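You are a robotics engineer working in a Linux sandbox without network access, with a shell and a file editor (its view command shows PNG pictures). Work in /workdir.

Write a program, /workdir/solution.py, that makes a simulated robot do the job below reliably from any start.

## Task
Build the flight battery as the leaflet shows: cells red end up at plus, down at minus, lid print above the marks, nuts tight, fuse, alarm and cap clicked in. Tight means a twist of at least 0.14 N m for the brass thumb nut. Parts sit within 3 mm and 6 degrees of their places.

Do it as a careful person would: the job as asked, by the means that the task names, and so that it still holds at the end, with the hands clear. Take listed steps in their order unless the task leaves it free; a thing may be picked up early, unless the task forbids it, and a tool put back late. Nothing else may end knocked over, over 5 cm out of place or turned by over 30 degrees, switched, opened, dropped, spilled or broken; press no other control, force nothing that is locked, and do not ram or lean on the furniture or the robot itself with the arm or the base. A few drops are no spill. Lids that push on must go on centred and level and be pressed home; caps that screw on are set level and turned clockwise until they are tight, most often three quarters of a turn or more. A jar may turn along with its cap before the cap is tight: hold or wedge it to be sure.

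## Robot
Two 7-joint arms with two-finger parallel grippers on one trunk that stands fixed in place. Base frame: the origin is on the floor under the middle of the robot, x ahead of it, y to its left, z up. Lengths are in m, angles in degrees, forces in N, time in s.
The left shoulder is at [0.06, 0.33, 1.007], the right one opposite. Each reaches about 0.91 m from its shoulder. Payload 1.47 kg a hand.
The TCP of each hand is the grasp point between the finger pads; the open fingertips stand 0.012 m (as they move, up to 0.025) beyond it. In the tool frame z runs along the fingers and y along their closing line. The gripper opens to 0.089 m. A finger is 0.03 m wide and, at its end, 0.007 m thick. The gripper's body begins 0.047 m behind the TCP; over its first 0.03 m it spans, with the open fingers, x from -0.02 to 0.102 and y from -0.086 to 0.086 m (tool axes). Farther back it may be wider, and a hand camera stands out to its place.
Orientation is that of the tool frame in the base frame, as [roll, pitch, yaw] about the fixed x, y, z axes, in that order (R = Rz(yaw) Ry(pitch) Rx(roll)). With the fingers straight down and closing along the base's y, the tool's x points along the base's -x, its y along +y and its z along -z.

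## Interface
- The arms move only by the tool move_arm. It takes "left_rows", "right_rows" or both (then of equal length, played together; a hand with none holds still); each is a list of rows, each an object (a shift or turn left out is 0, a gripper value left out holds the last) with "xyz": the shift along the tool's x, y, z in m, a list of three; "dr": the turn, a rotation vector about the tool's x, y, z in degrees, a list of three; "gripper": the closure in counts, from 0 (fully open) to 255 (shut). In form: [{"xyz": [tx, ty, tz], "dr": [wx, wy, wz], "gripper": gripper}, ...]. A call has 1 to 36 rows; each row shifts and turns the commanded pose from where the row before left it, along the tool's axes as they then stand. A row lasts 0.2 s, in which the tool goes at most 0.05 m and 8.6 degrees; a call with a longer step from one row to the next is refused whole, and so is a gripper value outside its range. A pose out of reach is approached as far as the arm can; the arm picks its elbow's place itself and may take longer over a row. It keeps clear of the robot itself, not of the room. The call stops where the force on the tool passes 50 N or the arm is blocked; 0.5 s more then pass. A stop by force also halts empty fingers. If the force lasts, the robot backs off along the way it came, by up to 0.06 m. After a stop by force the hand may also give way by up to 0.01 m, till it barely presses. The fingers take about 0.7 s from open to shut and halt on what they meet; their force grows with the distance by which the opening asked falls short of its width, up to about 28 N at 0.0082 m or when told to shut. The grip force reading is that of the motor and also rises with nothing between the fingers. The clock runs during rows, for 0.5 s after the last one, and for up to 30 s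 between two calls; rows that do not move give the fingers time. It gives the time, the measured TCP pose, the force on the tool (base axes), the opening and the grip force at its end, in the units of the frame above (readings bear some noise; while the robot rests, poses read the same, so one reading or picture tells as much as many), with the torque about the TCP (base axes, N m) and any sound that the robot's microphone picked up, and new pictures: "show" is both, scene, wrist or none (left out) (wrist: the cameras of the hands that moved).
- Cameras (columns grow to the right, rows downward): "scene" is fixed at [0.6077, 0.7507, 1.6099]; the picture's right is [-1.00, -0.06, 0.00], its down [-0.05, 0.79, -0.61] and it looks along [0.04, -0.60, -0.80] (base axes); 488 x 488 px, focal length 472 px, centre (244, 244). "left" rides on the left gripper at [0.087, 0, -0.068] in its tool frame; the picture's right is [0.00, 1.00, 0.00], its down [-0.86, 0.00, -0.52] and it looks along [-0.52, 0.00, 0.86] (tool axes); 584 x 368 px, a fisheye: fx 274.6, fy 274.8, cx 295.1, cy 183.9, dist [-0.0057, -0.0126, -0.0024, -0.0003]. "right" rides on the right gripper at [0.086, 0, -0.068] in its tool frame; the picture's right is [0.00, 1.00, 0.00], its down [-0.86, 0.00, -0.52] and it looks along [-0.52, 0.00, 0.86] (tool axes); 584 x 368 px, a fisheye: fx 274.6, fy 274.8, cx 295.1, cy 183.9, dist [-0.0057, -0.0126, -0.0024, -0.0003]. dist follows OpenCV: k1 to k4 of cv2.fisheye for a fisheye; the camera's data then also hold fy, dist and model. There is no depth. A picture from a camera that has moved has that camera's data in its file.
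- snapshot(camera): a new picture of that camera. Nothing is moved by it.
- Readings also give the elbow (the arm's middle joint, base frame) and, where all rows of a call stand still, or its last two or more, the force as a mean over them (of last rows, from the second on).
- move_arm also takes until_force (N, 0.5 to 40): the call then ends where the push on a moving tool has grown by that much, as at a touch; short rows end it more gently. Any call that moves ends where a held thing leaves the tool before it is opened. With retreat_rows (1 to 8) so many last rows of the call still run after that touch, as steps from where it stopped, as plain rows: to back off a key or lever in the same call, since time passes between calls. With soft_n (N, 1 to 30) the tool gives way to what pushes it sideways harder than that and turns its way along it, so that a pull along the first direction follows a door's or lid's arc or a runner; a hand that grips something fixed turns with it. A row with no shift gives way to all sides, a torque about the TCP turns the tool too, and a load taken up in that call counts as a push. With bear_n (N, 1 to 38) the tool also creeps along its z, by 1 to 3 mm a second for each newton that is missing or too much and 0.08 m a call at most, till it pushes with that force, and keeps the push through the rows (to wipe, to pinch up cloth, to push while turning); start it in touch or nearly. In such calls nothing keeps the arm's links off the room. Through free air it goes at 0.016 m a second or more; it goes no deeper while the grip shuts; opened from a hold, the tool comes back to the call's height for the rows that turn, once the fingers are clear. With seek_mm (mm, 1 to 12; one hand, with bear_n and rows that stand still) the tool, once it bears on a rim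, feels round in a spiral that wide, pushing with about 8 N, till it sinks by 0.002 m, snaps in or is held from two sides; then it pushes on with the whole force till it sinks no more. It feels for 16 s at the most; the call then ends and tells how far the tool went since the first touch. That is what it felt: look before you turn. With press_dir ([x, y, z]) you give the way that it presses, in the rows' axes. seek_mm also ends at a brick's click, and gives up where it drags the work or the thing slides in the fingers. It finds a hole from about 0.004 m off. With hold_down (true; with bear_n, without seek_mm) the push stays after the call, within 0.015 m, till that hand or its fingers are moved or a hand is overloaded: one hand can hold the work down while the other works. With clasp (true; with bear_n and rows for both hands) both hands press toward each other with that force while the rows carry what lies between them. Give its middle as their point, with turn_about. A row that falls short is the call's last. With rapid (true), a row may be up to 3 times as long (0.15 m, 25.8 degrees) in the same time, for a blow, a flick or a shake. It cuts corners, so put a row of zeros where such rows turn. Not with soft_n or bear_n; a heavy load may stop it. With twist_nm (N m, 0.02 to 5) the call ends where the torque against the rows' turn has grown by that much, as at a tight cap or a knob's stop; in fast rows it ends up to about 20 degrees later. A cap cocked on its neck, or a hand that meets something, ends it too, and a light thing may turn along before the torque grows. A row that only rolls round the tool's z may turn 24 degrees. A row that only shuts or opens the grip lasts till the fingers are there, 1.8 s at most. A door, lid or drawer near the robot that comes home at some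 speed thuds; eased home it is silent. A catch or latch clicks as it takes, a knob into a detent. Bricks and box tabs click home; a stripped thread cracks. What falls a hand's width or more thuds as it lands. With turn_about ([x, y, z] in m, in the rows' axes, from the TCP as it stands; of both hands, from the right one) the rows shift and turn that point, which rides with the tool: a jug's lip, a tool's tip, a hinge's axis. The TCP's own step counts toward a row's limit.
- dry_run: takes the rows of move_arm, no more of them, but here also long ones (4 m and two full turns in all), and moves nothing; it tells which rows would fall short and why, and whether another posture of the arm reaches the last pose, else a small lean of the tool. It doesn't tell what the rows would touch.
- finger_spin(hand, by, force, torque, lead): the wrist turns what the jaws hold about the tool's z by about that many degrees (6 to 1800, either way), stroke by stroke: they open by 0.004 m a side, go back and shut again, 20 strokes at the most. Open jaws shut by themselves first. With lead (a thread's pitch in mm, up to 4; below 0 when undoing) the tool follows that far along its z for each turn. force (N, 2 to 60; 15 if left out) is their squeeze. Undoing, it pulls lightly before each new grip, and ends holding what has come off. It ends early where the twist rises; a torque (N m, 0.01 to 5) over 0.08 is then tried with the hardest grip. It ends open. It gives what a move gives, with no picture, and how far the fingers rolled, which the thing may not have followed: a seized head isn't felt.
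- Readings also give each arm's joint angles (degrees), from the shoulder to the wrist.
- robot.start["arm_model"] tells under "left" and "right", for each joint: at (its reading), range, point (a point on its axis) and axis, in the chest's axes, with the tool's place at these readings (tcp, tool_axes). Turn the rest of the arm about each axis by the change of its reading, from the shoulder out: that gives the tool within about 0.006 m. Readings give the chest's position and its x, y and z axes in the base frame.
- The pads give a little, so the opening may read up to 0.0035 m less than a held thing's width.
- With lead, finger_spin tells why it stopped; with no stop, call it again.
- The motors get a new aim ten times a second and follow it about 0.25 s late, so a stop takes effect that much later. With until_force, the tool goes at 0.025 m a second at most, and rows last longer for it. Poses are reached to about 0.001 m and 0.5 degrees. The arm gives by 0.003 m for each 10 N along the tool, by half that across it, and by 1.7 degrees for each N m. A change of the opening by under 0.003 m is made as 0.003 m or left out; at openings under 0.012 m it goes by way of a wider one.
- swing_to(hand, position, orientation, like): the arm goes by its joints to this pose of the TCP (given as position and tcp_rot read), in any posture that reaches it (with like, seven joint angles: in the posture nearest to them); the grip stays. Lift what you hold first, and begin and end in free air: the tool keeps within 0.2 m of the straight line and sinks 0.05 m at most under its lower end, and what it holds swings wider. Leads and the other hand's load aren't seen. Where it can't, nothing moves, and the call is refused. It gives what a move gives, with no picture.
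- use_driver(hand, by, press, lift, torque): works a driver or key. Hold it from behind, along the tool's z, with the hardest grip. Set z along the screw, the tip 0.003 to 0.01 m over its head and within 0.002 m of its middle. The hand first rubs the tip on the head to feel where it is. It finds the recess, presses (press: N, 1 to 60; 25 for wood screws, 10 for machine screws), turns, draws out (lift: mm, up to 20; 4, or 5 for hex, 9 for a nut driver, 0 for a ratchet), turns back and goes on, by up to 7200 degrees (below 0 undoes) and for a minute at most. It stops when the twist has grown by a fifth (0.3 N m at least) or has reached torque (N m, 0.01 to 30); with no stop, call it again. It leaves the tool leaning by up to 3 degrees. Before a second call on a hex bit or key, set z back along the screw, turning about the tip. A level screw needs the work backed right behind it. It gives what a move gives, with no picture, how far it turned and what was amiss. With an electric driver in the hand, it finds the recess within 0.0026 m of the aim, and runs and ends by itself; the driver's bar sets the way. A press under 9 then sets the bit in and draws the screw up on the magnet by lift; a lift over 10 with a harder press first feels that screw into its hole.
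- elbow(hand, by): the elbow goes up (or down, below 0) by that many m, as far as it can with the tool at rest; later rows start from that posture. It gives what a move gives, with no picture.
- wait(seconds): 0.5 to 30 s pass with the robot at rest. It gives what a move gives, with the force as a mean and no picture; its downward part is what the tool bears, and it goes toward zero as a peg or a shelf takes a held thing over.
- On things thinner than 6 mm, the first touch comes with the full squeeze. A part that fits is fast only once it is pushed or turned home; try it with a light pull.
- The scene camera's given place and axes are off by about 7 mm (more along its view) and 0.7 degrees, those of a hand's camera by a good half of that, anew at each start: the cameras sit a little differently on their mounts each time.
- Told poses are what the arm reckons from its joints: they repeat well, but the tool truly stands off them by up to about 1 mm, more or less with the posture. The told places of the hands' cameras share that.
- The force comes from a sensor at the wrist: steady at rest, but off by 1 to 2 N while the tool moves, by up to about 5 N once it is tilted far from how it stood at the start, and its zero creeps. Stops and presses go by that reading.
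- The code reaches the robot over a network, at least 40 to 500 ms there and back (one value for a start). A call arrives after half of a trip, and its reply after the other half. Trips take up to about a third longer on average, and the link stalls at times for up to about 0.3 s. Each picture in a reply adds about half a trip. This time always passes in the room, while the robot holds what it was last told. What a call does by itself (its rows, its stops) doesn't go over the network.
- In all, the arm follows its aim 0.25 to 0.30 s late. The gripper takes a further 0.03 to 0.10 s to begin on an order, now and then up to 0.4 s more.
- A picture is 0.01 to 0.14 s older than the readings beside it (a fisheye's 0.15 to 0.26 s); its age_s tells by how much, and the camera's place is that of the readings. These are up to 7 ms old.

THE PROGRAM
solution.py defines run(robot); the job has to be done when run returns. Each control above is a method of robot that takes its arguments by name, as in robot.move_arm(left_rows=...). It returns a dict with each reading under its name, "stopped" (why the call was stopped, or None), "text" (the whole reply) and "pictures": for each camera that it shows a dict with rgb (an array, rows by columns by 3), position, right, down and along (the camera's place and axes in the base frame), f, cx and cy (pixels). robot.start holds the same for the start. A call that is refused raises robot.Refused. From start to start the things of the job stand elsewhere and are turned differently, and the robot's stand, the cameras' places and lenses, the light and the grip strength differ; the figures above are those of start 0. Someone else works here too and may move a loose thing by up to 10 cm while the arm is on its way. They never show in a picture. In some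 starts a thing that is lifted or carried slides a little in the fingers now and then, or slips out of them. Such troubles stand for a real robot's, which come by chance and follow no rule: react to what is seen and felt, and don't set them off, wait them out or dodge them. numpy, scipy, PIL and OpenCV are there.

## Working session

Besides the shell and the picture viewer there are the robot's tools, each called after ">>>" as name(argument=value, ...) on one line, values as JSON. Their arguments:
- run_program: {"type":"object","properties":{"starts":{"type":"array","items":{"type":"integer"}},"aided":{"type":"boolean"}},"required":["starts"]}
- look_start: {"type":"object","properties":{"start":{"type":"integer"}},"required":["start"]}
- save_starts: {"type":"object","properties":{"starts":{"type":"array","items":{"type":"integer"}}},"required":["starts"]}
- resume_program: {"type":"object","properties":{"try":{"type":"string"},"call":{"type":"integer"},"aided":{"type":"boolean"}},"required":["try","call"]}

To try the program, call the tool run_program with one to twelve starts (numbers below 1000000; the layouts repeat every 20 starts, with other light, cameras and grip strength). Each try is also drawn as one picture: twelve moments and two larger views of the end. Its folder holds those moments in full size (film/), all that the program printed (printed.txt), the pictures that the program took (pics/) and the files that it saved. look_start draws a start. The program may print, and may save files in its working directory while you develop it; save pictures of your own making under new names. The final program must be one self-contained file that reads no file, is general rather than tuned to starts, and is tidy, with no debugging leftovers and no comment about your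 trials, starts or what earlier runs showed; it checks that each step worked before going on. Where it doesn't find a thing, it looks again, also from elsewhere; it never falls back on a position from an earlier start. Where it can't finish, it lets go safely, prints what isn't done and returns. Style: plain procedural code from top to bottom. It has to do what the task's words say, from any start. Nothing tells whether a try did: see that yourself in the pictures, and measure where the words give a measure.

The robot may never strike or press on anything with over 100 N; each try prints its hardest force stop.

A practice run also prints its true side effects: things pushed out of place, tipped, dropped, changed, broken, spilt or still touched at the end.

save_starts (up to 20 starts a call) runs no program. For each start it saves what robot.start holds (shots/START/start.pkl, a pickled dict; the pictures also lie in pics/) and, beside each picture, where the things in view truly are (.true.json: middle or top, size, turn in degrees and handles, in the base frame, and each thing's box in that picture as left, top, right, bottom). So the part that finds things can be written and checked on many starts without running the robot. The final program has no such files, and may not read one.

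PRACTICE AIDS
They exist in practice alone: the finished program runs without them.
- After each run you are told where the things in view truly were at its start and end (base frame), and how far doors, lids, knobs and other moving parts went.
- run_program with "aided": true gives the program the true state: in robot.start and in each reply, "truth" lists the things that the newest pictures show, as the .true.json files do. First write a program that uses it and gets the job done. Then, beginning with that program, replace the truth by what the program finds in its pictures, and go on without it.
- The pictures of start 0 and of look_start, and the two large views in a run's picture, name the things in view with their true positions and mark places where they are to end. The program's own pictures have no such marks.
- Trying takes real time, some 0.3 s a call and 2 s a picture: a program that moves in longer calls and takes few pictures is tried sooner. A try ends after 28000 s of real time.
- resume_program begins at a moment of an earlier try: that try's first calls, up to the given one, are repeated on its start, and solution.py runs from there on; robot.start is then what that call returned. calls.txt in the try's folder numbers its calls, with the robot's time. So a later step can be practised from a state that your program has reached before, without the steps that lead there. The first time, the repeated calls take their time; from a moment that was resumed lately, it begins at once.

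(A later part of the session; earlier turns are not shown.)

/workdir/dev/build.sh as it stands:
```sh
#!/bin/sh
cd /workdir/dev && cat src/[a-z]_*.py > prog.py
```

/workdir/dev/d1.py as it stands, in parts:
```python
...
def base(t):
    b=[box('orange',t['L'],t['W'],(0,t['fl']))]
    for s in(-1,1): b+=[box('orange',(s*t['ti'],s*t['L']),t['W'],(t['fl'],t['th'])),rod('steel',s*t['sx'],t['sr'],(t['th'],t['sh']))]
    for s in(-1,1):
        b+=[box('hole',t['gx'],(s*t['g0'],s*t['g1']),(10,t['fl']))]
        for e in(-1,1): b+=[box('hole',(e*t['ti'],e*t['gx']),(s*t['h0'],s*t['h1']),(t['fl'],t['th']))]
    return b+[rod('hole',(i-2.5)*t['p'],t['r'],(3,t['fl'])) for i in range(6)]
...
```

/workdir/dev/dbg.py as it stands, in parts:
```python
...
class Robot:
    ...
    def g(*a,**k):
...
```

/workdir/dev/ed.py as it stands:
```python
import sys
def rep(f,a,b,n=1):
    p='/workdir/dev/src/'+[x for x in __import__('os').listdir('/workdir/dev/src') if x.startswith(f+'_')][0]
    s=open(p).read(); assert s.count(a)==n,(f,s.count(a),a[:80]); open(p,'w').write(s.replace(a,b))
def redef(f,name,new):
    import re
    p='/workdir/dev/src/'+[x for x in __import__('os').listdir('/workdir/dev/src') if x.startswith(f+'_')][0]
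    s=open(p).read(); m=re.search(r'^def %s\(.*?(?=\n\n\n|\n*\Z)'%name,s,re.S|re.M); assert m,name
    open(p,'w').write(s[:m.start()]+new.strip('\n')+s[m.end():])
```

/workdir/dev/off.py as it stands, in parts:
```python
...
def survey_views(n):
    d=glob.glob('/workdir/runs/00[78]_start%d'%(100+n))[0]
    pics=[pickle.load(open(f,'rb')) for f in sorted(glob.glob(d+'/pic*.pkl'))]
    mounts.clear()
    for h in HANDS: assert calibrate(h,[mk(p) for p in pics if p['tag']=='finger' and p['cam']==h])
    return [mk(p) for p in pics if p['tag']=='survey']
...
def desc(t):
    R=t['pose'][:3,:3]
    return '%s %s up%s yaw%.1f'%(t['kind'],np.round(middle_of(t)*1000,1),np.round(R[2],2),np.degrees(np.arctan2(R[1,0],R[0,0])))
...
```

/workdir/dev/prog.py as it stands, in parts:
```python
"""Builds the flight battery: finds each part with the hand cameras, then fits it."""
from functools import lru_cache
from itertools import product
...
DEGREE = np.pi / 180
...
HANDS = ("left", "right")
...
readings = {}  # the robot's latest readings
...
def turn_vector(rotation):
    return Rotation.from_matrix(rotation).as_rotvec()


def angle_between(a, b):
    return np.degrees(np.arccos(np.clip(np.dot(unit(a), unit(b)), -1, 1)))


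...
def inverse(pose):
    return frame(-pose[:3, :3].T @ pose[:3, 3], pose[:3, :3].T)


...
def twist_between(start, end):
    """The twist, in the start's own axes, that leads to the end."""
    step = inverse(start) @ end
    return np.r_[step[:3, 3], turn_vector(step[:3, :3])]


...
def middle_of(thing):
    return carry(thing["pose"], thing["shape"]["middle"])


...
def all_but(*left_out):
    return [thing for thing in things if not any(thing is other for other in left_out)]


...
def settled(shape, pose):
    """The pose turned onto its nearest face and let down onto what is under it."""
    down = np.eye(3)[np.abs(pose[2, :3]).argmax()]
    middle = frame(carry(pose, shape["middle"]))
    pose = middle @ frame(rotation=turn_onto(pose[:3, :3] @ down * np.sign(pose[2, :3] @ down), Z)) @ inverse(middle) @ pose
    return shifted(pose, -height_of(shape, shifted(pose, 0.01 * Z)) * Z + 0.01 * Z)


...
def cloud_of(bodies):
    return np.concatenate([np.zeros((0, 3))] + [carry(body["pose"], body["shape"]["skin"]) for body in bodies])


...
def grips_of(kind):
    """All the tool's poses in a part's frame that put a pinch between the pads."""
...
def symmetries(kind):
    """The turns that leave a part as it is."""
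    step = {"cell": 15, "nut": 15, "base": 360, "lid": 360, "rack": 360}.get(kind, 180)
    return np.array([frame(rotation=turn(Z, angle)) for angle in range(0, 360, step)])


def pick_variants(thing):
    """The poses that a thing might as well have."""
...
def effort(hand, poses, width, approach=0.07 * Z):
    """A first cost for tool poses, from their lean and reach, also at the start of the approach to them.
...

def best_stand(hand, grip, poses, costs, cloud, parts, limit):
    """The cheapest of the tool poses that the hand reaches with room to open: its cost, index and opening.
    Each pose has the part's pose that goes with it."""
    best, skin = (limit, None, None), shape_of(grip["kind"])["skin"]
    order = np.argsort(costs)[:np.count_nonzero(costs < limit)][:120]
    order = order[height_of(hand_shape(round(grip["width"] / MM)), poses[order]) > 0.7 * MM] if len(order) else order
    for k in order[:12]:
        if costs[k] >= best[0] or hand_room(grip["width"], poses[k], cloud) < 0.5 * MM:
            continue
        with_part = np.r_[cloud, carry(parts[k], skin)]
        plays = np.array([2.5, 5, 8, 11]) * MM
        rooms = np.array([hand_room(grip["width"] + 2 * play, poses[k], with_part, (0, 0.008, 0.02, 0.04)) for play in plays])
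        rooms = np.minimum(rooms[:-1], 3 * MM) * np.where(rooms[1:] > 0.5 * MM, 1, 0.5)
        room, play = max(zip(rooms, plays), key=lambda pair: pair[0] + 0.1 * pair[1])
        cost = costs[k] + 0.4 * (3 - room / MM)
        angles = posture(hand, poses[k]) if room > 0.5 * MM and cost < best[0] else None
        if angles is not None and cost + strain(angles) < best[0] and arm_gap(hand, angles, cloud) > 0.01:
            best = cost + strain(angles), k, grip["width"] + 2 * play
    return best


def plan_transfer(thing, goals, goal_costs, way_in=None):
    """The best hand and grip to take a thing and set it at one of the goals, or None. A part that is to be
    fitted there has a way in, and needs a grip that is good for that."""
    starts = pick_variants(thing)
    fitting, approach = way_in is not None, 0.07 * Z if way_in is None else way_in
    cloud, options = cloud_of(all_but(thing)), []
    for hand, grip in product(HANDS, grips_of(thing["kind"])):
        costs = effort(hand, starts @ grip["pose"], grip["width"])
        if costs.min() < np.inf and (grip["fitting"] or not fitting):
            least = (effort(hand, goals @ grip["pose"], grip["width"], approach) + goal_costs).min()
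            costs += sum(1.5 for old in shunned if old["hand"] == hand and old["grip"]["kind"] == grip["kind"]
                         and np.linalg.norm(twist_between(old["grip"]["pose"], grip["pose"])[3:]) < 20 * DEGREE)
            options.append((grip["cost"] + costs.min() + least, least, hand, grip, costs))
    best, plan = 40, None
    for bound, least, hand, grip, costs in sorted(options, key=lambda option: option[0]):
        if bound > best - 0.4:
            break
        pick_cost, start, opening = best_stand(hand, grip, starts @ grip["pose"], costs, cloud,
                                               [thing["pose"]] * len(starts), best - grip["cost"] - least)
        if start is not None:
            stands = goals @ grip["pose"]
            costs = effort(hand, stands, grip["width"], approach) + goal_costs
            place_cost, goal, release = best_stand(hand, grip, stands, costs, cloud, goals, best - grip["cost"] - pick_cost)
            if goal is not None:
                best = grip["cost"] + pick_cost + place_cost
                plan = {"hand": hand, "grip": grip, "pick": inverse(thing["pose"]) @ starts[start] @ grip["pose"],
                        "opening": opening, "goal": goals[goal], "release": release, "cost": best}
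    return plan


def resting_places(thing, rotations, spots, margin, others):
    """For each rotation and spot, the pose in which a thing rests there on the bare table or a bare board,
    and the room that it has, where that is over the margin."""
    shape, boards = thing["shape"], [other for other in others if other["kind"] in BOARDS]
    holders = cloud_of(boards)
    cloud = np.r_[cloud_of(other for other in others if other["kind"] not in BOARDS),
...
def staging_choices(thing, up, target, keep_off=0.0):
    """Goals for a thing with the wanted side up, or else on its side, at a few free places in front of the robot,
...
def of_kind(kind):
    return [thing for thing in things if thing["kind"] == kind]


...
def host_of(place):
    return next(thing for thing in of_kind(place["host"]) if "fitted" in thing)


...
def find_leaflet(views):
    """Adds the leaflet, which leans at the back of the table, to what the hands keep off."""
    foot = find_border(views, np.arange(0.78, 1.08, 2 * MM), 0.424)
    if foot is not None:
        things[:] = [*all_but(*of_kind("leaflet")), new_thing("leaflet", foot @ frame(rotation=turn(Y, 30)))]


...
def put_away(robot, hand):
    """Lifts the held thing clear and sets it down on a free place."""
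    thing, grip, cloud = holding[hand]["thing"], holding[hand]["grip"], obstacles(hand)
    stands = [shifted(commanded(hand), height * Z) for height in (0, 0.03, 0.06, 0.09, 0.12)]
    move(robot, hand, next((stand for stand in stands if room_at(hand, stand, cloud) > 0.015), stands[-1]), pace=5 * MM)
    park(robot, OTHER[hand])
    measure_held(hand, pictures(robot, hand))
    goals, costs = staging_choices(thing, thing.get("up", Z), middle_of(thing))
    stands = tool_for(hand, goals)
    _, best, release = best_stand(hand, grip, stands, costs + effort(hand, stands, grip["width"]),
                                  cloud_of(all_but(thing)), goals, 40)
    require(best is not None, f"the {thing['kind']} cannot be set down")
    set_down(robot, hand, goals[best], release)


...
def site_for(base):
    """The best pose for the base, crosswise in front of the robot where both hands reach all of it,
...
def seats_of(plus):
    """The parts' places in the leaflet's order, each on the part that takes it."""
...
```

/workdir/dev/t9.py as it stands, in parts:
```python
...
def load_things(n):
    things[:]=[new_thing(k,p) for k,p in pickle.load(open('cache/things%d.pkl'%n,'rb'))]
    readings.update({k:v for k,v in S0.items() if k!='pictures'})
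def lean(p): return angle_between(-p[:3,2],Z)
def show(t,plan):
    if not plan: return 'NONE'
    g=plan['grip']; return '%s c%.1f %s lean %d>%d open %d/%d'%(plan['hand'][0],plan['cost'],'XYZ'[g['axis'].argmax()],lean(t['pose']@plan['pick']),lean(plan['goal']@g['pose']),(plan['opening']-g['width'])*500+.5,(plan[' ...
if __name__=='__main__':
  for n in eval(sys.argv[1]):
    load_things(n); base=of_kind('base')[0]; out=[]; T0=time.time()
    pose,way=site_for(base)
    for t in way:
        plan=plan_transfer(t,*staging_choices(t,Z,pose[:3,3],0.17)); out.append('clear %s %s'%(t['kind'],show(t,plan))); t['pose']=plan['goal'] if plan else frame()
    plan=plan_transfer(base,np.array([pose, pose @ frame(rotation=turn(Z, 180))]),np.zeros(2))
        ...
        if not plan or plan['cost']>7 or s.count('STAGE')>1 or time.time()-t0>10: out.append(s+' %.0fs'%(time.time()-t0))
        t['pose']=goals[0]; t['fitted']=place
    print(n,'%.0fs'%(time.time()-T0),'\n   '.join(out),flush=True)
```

View /workdir/dev/a.png

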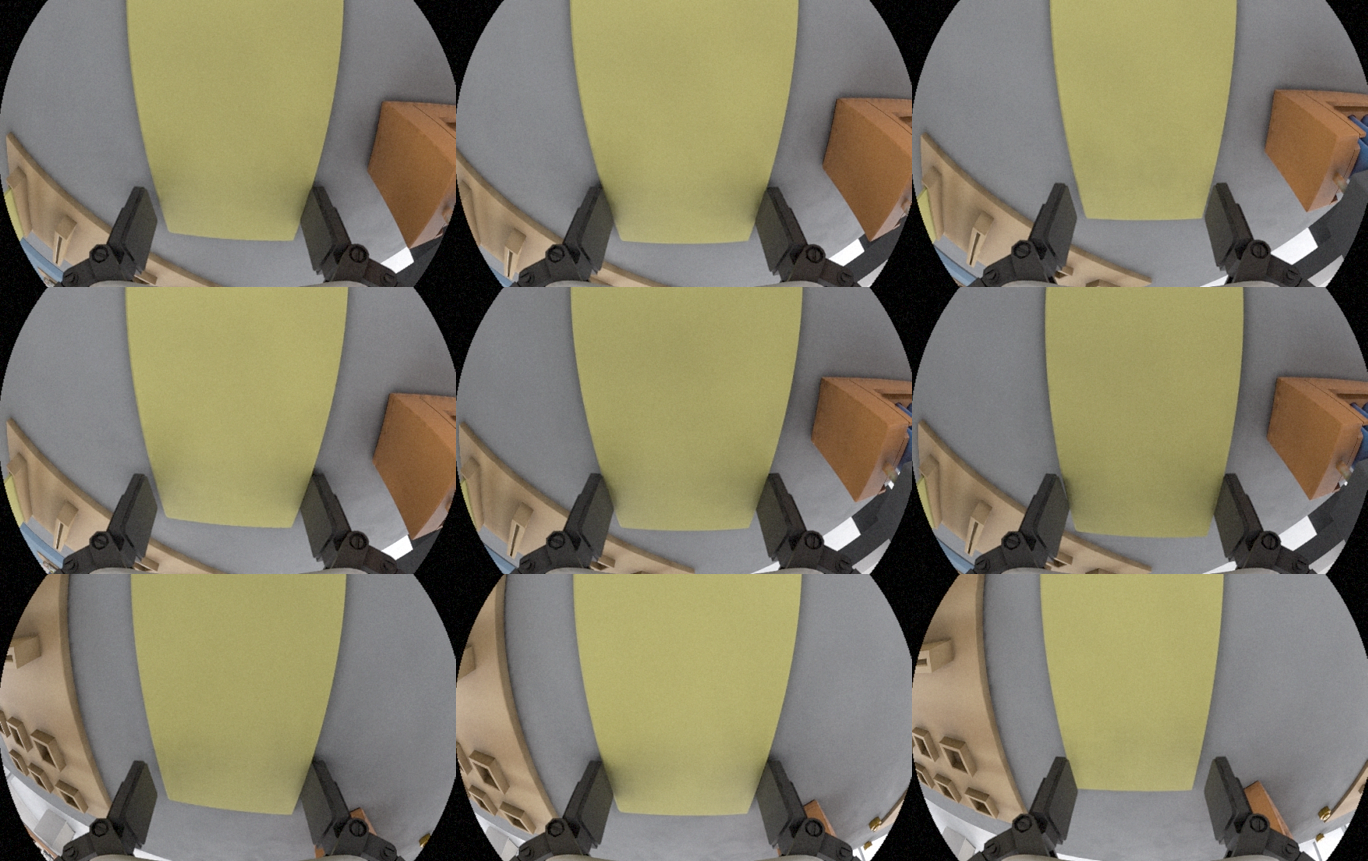

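```bash
cd /workdir/dev
python3 - <<'E'
from ed import *
redef('e','plan_transfer','''
def plan_transfer(thing, goals, goal_costs, way_in=None):
    """The best hand and grip to take a thing and set it at one of the goals, or None. A part that is to be
    fitted there has a way in, and needs a grip that is good for that."""
    starts = pick_variants(thing)
    fitting, approach = way_in is not None, 0.07 * Z if way_in is None else way_in
    cosines = (np.einsum("sij,gij->sg", starts[:, :3, :3], goals[:, :3, :3]) - 1) / 2
    turning = np.maximum(np.arccos(np.clip(cosines, -1, 1)) / DEGREE - 35, 0) / 90
    cloud, options = cloud_of(all_but(thing)), []
    for hand, grip in product(HANDS, grips_of(thing["kind"])):
        picks = effort(hand, starts @ grip["pose"], grip["width"]) + grip["cost"]
        if picks.min() < np.inf and (grip["fitting"] or not fitting):
            picks += sum(1.5 for old in shunned if old["hand"] == hand and old["grip"]["kind"] == grip["kind"]
                         and np.linalg.norm(twist_between(old["grip"]["pose"], grip["pose"])[3:]) < 20 * DEGREE)
            places = effort(hand, goals @ grip["pose"], grip["width"], approach) + goal_costs
            least = (turning + places).min(1)
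            options.append(((picks + least).min(), hand, grip, picks, places, least))
    best, plan = 40, None
    for bound, hand, grip, picks, places, least in sorted(options, key=lambda option: option[0]):
        if bound > best - 0.4:
            break
        taking = partial(best_stand, hand, grip, starts @ grip["pose"], [thing["pose"]] * len(starts), cloud)
        cost, start, _ = taking(picks + least, best)
        if start is None:
            continue
        cost, goal, release = best_stand(hand, grip, goals @ grip["pose"], goals, cloud,
                                         places + turning[start], best - cost + least[start])
        if goal is None:
            continue
        cost, start, opening = taking(picks + cost + turning[:, goal] - turning[start, goal], best)
        if start is not None:
            best, plan = cost, {"hand": hand, "grip": grip, "opening": opening, "release": release, "cost": cost,
                                "pick": inverse(thing["pose"]) @ starts[start] @ grip["pose"], "goal": goals[goal]}
    return plan
''')
rep('e','def best_stand(hand, grip, poses, costs, cloud, parts, limit):','def best_stand(hand, grip, poses, parts, cloud, costs, limit):')
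rep('f','''best_stand(hand, grip, stands, costs + effort(hand, stands, grip["width"]),
                                  cloud_of(all_but(thing)), goals, 40)''','''best_stand(hand, grip, stands, goals, cloud_of(all_but(thing)),
                                  costs + effort(hand, stands, grip["width"]), 40)''')
rep('a','import lru_cache','import lru_cache, partial')
s=open('t9.py').read()
s=s.replace("    readings.update({k:v","    find_leaflet(survey_views(n))\n    readings.update({k:v")
s=s.replace("return '%s c%.1f %s lean","return 't%d '%(np.linalg.norm(turn_vector((t['pose']@plan['pick'])[:3,:3]@(plan['goal']@g['pose'])[:3,:3].T))/DEGREE)+'%s c%.1f %s lean")
s=s.replace("        t['pose']=goals[0]; t","        T.append(kind[0]+s.split(' t')[-1].split()[0])\n        t['pose']=goals[0]; t").replace("out=[]; T0","out=[]; T=[]; T0").replace("'%.0fs'%(time.time()-T0),","'%.0fs'%(time.time()-T0),' '.join(T),'\\n  ',")
open('t9.py','w').write(s)
E
./build.sh; (python3 t9.py "range(0,20,2)" > /tmp/a.txt 2>&1 & python3 t9.py "range(1,20,2)" > /tmp/b.txt 2>&1; wait); cat /tmp/a.txt /tmp/b.txt | grep -v "^   base" | cut -c1-190
```

```text
0 178s c30 c30 c29 c30 c0 c30 g2 l8 l19 l88 p5 ppanel(0.78,0.25,1) l0 n30 n0 f89 a95 c160 
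   panel(0.78,0.25,1) STAGE NONE 0s
   nut(0.55,-0.42,104) STAGE t117 r c14.7 Y lean 16>6 open 3/8 @[ 0.71 -0.06] STAGE t0 r c12.0 Y lean 0>0 open 8/8 @[ 0.71 -0.12] STAGE t0 r c11.8 Y lean 0>0 open 8/8 @[ 0.71 -0.06] STAGE t0
   fuse(0.65,-0.38,89) t89 r c7.8 X lean 0>89 open 8/8 5s
   alarm(0.68,-0.23,87) t95 r c7.3 X lean 4>83 open 8/3 7s
   cap(0.67,-0.28,90) t160 l c8.0 X lean 54>36 open 8/5 9s
2 29s c20 c20 c20 c20 c10 c25 g23 l60 l23 l26 ppanel(0.80,0.31,1) p15 l150 n25 n25 f134 a135 c175 
   panel(0.80,0.31,1) STAGE NONE 0s
   nut(0.50,-0.25,152) STAGE t101 r c15.9 Y lean 2>60 open 8/8 @[ 0.56 -0.15] STAGE t82 r c7.6 Y lean 23>60 open 8/8 @[ 0.64 -0.  ] t25 l c0.2 Y lean 0>0 open 3/8 11s
   fuse(0.65,-0.30,89) t134 r c7.0 X lean 53>36 open 8/8 1s
   alarm(0.63,-0.08,88) t135 r c7.3 X lean 2>89 open 8/3 2s
4 29s c5 c20 c34 c20 c35 c34 g10 l63 l80 l91 ppanel(0.80,0.26,1) p6 l22 n22 n31 f152 a179 c157 
   panel(0.80,0.26,1) STAGE NONE 0s
   cap(0.61,-0.15,91) t157 r c7.2 X lean 61>30 open 3/3 3s
6 33s c15 c30 c30 c0 c30 c29 g100 l24 l30 l52 p8 ppanel(0.82,0.29,179) l179 n30 n29 f158 a110 c136 
   panel(0.82,0.29,179) STAGE NONE 0s
   fuse(0.60,-0.44,90) STAGE t129 r c12.7 X lean 0>0 open 8/8 @[ 0.59 -0.15] t158 l c6.7 X lean 59>30 open 8/8 11s
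8 30s c5 c20 c5 c25 c5 c10 g8 l89 l11 l45 ppanel(0.78,0.38,1) ppanel(0.85,0.39,178) l170 n20 n10 f152 a10 c105 
   panel(0.78,0.38,1) STAGE NONE 0s
   panel(0.85,0.39,178) STAGE NONE 0s
   nut(0.61,-0.07,151) STAGE t98 r c26.7 Y lean 19>72 open 3/8 @[0.57 0.21] STAGE t78 l c7.0 Y lean 18>60 open 8/8 @[0.55 0.27] t10 l c0.1 Y lean 0>0 open 8/8 8s
   fuse(0.65,-0.29,111) STAGE t84 r c15.2 X lean 13>24 open 8/8 @[ 0.59 -0.33] t152 r c7.8 X lean 0>89 open 8/8 11s
   cap(0.65,-0.16,87) t105 r c9.1 X lean 3>89 open 8/5 1s
10 25s c29 c30 c29 c30 c30 c15 g3 l70 l44 l52 p16 ppanel(0.84,0.27,2) l160 n15 n29 f90 a158 c119 
   panel(0.84,0.27,2) STAGE NONE 0s
   fuse(0.63,-0.35,90) t90 r c9.5 X lean 1>89 open 8/8 2s
12 48s c35 c25 c20 c25 c35 c35 g0 l32 l77 l29 p55 ppanel(0.80,0.33,1) l0 n25 n20 f102 a98 c90 
   panel(0.80,0.33,1) STAGE NONE 0s
   nut(0.51,-0.03,69) STAGE t69 l c4.8 Y lean 9>59 open 8/8 @[0.55 0.24] t20 l c0.1 Y lean 0>0 open 8/8 18s
   cap(0.61,-0.12,90) t90 l c7.0 X lean 60>30 open 3/3 4s
14 36s c15 c30 c29 c0 c30 c30 g28 l37 l28 l75 p12 ppanel(0.84,0.36,0) l0 n15 n0 f158 a89 c152 
   panel(0.84,0.36,0) STAGE NONE 0s
   fuse(0.61,-0.29,90) STAGE t146 r c15.2 X lean 0>0 open 5/8 @[ 0.59 -0.42] t158 r c9.0 X lean 48>42 open 8/8 12s
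   alarm(0.61,-0.14,89) t89 r c9.1 X lean 11>77 open 3/3 5s
16 33s c0 c30 c30 c15 c59 c0 g9 l68 l55 l26 p2 ppanel(0.82,0.23,1) l0 n31 n0 f178 a163 c158 
   panel(0.82,0.23,1) STAGE NONE 0s
   fuse(0.70,-0.54,92) t178 r c8.0 X lean 56>36 open 8/8 1s
   alarm(0.76,-0.16,90) t163 r c7.6 X lean 12>78 open 8/3 7s
   cap(0.61,-0.33,91) STAGE t53 r c14.7 Z lean 1>6 open 8/8 @[ 0.7  -0.18] t158 r c8.8 X lean 54>36 open 3/5 7s
18 34s c10 c10 c25 c20 c10 c25 g51 l5 l30 l52 p39 ppanel(0.82,0.37,0) l79 n4 n25 f175 a158 c42 
   clear link t20 r c1.6 Y lean 6>5 open 8/8
   panel(0.82,0.37,0) STAGE NONE 0s
   nut(0.50,-0.21,178) STAGE t94 l c17.9 Y lean 61>30 open 8/8 @[0.56 0.12] STAGE t80 l c6.5 Y lean 18>60 open 8/8 @[0.58 0.18] t4 l c0.1 Y lean 0>0 open 8/8 7s
   nut(0.60,-0.12,179) STAGE t94 r c26.3 Y lean 60>30 open 8/5 @[ 0.55 -0.23] STAGE t80 r c9.1 Y lean 60>18 open 5/8 @[0.55 0.12] t25 l c0.1 Y lean 0>0 open 8/8 6s
   fuse(0.67,-0.37,90) t175 r c7.6 X lean 3>90 open 8/8 2s
1 63s c30 c30 c0 c29 c29 c29 g39 l11 l23 l28 ppanel(0.81,0.27,1) p5 l140 n15 n29 f158 a158 c121 
   panel(0.81,0.27,1) STAGE NONE 1s
   fuse(0.62,-0.32,90) STAGE t92 r c14.1 X lean 0>0 open 3/8 @[ 0.56 -0.18] t158 l c6.8 X lean 59>30 open 8/8 12s
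3 32s c30 c30 c15 c30 c30 c30 g39 l30 l88 l52 p1 ppanel(0.80,0.24,178) l39 n30 n0 f123 a112 c94 
   clear link t28 r c1.5 Y lean 0>0 open 8/8
   panel(0.80,0.24,178) STAGE NONE 0s
   nut(0.53,-0.26,152) STAGE t99 r c15.1 Y lean 56>6 open 8/8 @[ 0.56 -0.18] STAGE t134 r c7.2 Y lean 18>60 open 8/8 @[ 0.67 -0.09] t0 r c0.1 Y lean 0>0 open 8/8 8s
   cap(0.65,-0.34,83) t94 r c10.2 X lean 15>83 open 5/3 3s
5 32s c10 c34 c20 c10 c35 c35 g2 l29 l9 l36 ppanel(0.85,0.33,0) p20 l88 n35 n25 f122 a125 c89 
   panel(0.85,0.33,0) STAGE NONE 0s
   nut(0.53,-0.24,150) STAGE t164 r c15.3 Y lean 0>60 open 8/8 @[ 0.56 -0.18] STAGE t95 l c7.2 Y lean 60>18 open 8/8 @[0.55 0.15] t25 r c0.3 Y lean 0>0 open 8/8 10s
   cap(0.71,-0.22,88) t89 r c9.3 X lean 1>89 open 8/3 5s
7 43s c30 c30 c29 c0 c122 c30 g168 l70 l33 l172 ppanel(0.79,0.32,1) ppanel(0.86,0.32,0) l179 n4 n0 f126 a158 c103 
   clear link t16 l c1.7 Y lean 0>0 open 8/8
   link(0.55,-0.10,111) STAGE t50 l c15.7 X lean 6>24 open 8/8 @[0.56 0.18] t172 r c11.2 X lean 6>83 open 8/3 10s
   panel(0.79,0.32,1) STAGE NONE 0s
   panel(0.86,0.32,0) STAGE NONE 0s
   cap(0.66,-0.24,88) t103 r c7.4 X lean 4>84 open 5/3 5s
9 30s c15 c15 c0 c29 c30 c15 g3 l53 l99 l29 ppanel(0.84,0.33,1) p10 l179 n30 n0 f169 a136 c92 
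   panel(0.84,0.33,1) STAGE NONE 0s
   fuse(0.56,-0.34,91) t169 r c7.5 X lean 55>36 open 8/8 1s
   cap(0.61,-0.23,87) t92 r c9.4 X lean 2>89 open 8/3 5s
11 39s c30 c0 c15 c30 c30 c15 g0 l15 l84 l60 p2 ppanel(0.78,0.18,178) l0 n30 n30 f158 a158 c3 
   clear alarm t45 r c13.5 X lean 15>12 open 8/8
   panel(0.78,0.18,178) STAGE NONE 0s
   fuse(0.62,-0.36,91) STAGE t79 r c15.2 Z lean 1>0 open 3/8 @[ 0.74 -0.24] t158 r c7.0 X lean 60>30 open 8/8 9s
13 31s c0 c30 c15 c0 c30 c30 g6 l4 l58 l28 ppanel(0.78,0.36,0) ppanel(0.85,0.36,0) l0 n31 n4 f172 a158 c152 
   panel(0.78,0.36,0) STAGE NONE 0s
   panel(0.85,0.36,0) STAGE NONE 0s
   fuse(0.68,-0.25,92) t172 r c7.3 X lean 56>36 open 8/8 2s
   alarm(0.68,-0.16,91) STAGE t64 r c14.5 Z lean 1>0 open 3/8 @[ 0.59 -0.39] t158 r c7.2 X lean 6>83 open 8/3 16s
   cap(0.66,-0.20,90) t152 r c9.9 X lean 2>89 open 3/3 3s
15 36s c30 c30 c30 c30 c150 c30 g1 l1 l13 l68 ppanel(0.84,0.31,0) p14 l0 n30 n0 f124 a120 c105 
   cell(0.51,0.33,90) t150 l c8.1 Y lean 15>90 open 3/3 15s
   panel(0.84,0.31,0) STAGE NONE 0s
17 18s c30 c29 c15 c15 c45 c30 g44 l31 l58 l17 ppanel(0.76,0.24,1) ppanel(0.83,0.23,0) l98 n15 n30 f167 a171 c153 
   panel(0.76,0.24,1) STAGE NONE 0s
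   panel(0.83,0.23,0) STAGE NONE 0s
   fuse(0.71,-0.35,92) t167 r c7.7 X lean 62>30 open 8/8 1s
   cap(0.60,-0.22,89) t153 r c9.8 X lean 5>84 open 8/3 5s
19 29s c30 c30 c30 c29 c177 c30 g13 l38 l61 l44 ppanel(0.76,0.26,2) ppanel(0.83,0.25,2) l85 n30 n29 f103 a89 c93 
   cell(0.62,0.44,90) t177 l c8.5 Y lean 0>89 open 8/8 6s
   panel(0.76,0.26,2) STAGE NONE 0s
   panel(0.83,0.25,2) STAGE NONE 0s
   nut(0.55,-0.19,176) STAGE t95 l c19.1 Y lean 63>30 open 8/8 @[0.56 0.15] STAGE t86 r c7.1 Y lean 60>18 open 8/8 @[ 0.55 -0.18] t29 r c0.4 Y lean 0>0 open 8/8 7s
   fuse(0.66,-0.41,90) t103 r c8.8 X lean 0>89 open 3/8 2s
   alarm(0.65,-0.19,88) t89 r c9.8 X lean 2>89 open 8/3 2s
   cap(0.70,-0.31,89) t93 r c9.4 X lean 0>89 open 8/3 4s
```

```bash
cd /workdir/dev; cat > t30.py <<'E'
from t9 import *
load_things(0); base=of_kind('base')[0]; pose,way=site_for(base); base['pose']=pose; base['fitted']=None
for place in seats_of([1,0,1,0,1,0]):
    kind,up=place['kind'],place['pose'][2,:3]
    loose=[t for t in of_kind(kind) if 'fitted' not in t]
    t=min(loose,key=lambda thing: angle_between(thing["pose"][2, :3], up) / 100 + middle_of(thing)[0])
    goals = host_of(place)["pose"] @ place["pose"] @ symmetries(kind)
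    if kind=='nut' and t['pose'][2,2]<0.5: break
    t['pose']=goals[0]; t['fitted']=place
print(desc(t),t['pose'][:3,2])
for k in range(3):
    st,c=staging_choices(t,Z,goals[0][:3,3]); upr=st[:,2,2]>0.9
    for name,m in(('up',upr),('side',~upr)):
        t0=time.time(); plan=plan_transfer(t,st[m],c[m]); print(name,m.sum(),show(t,plan),plan and (plan['goal'][:3,3],plan['goal'][:3,2]),time.time()-t0)
    t['pose']=settled(t['shape'],plan['goal'])
E
python3 t30.py
```

```text
nut [ 546.5 -422.3  750.6] up[ 0.96 -0.1  -0.24] yaw2.2 [ 0.87  0.42 -0.24]
up 2430 NONE None 1.1047234535217285
side 540 t117 r c14.7 Y lean 16>6 open 3/8 (array([ 0.71, -0.06,  0.75]), array([-0.77,  0.64,  0.  ])) 4.994757175445557
up 2430 NONE None 1.536142110824585
side 540 t0 r c12.0 Y lean 0>0 open 8/8 (array([ 0.71, -0.12,  0.75]), array([-0.77,  0.64,  0.  ])) 0.6517922878265381
up 2430 NONE None 1.4597766399383545
side 540 t0 r c11.8 Y lean 0>0 open 8/8 (array([ 0.71, -0.06,  0.75]), array([-0.77,  0.64,  0.  ])) 0.6104028224945068
```

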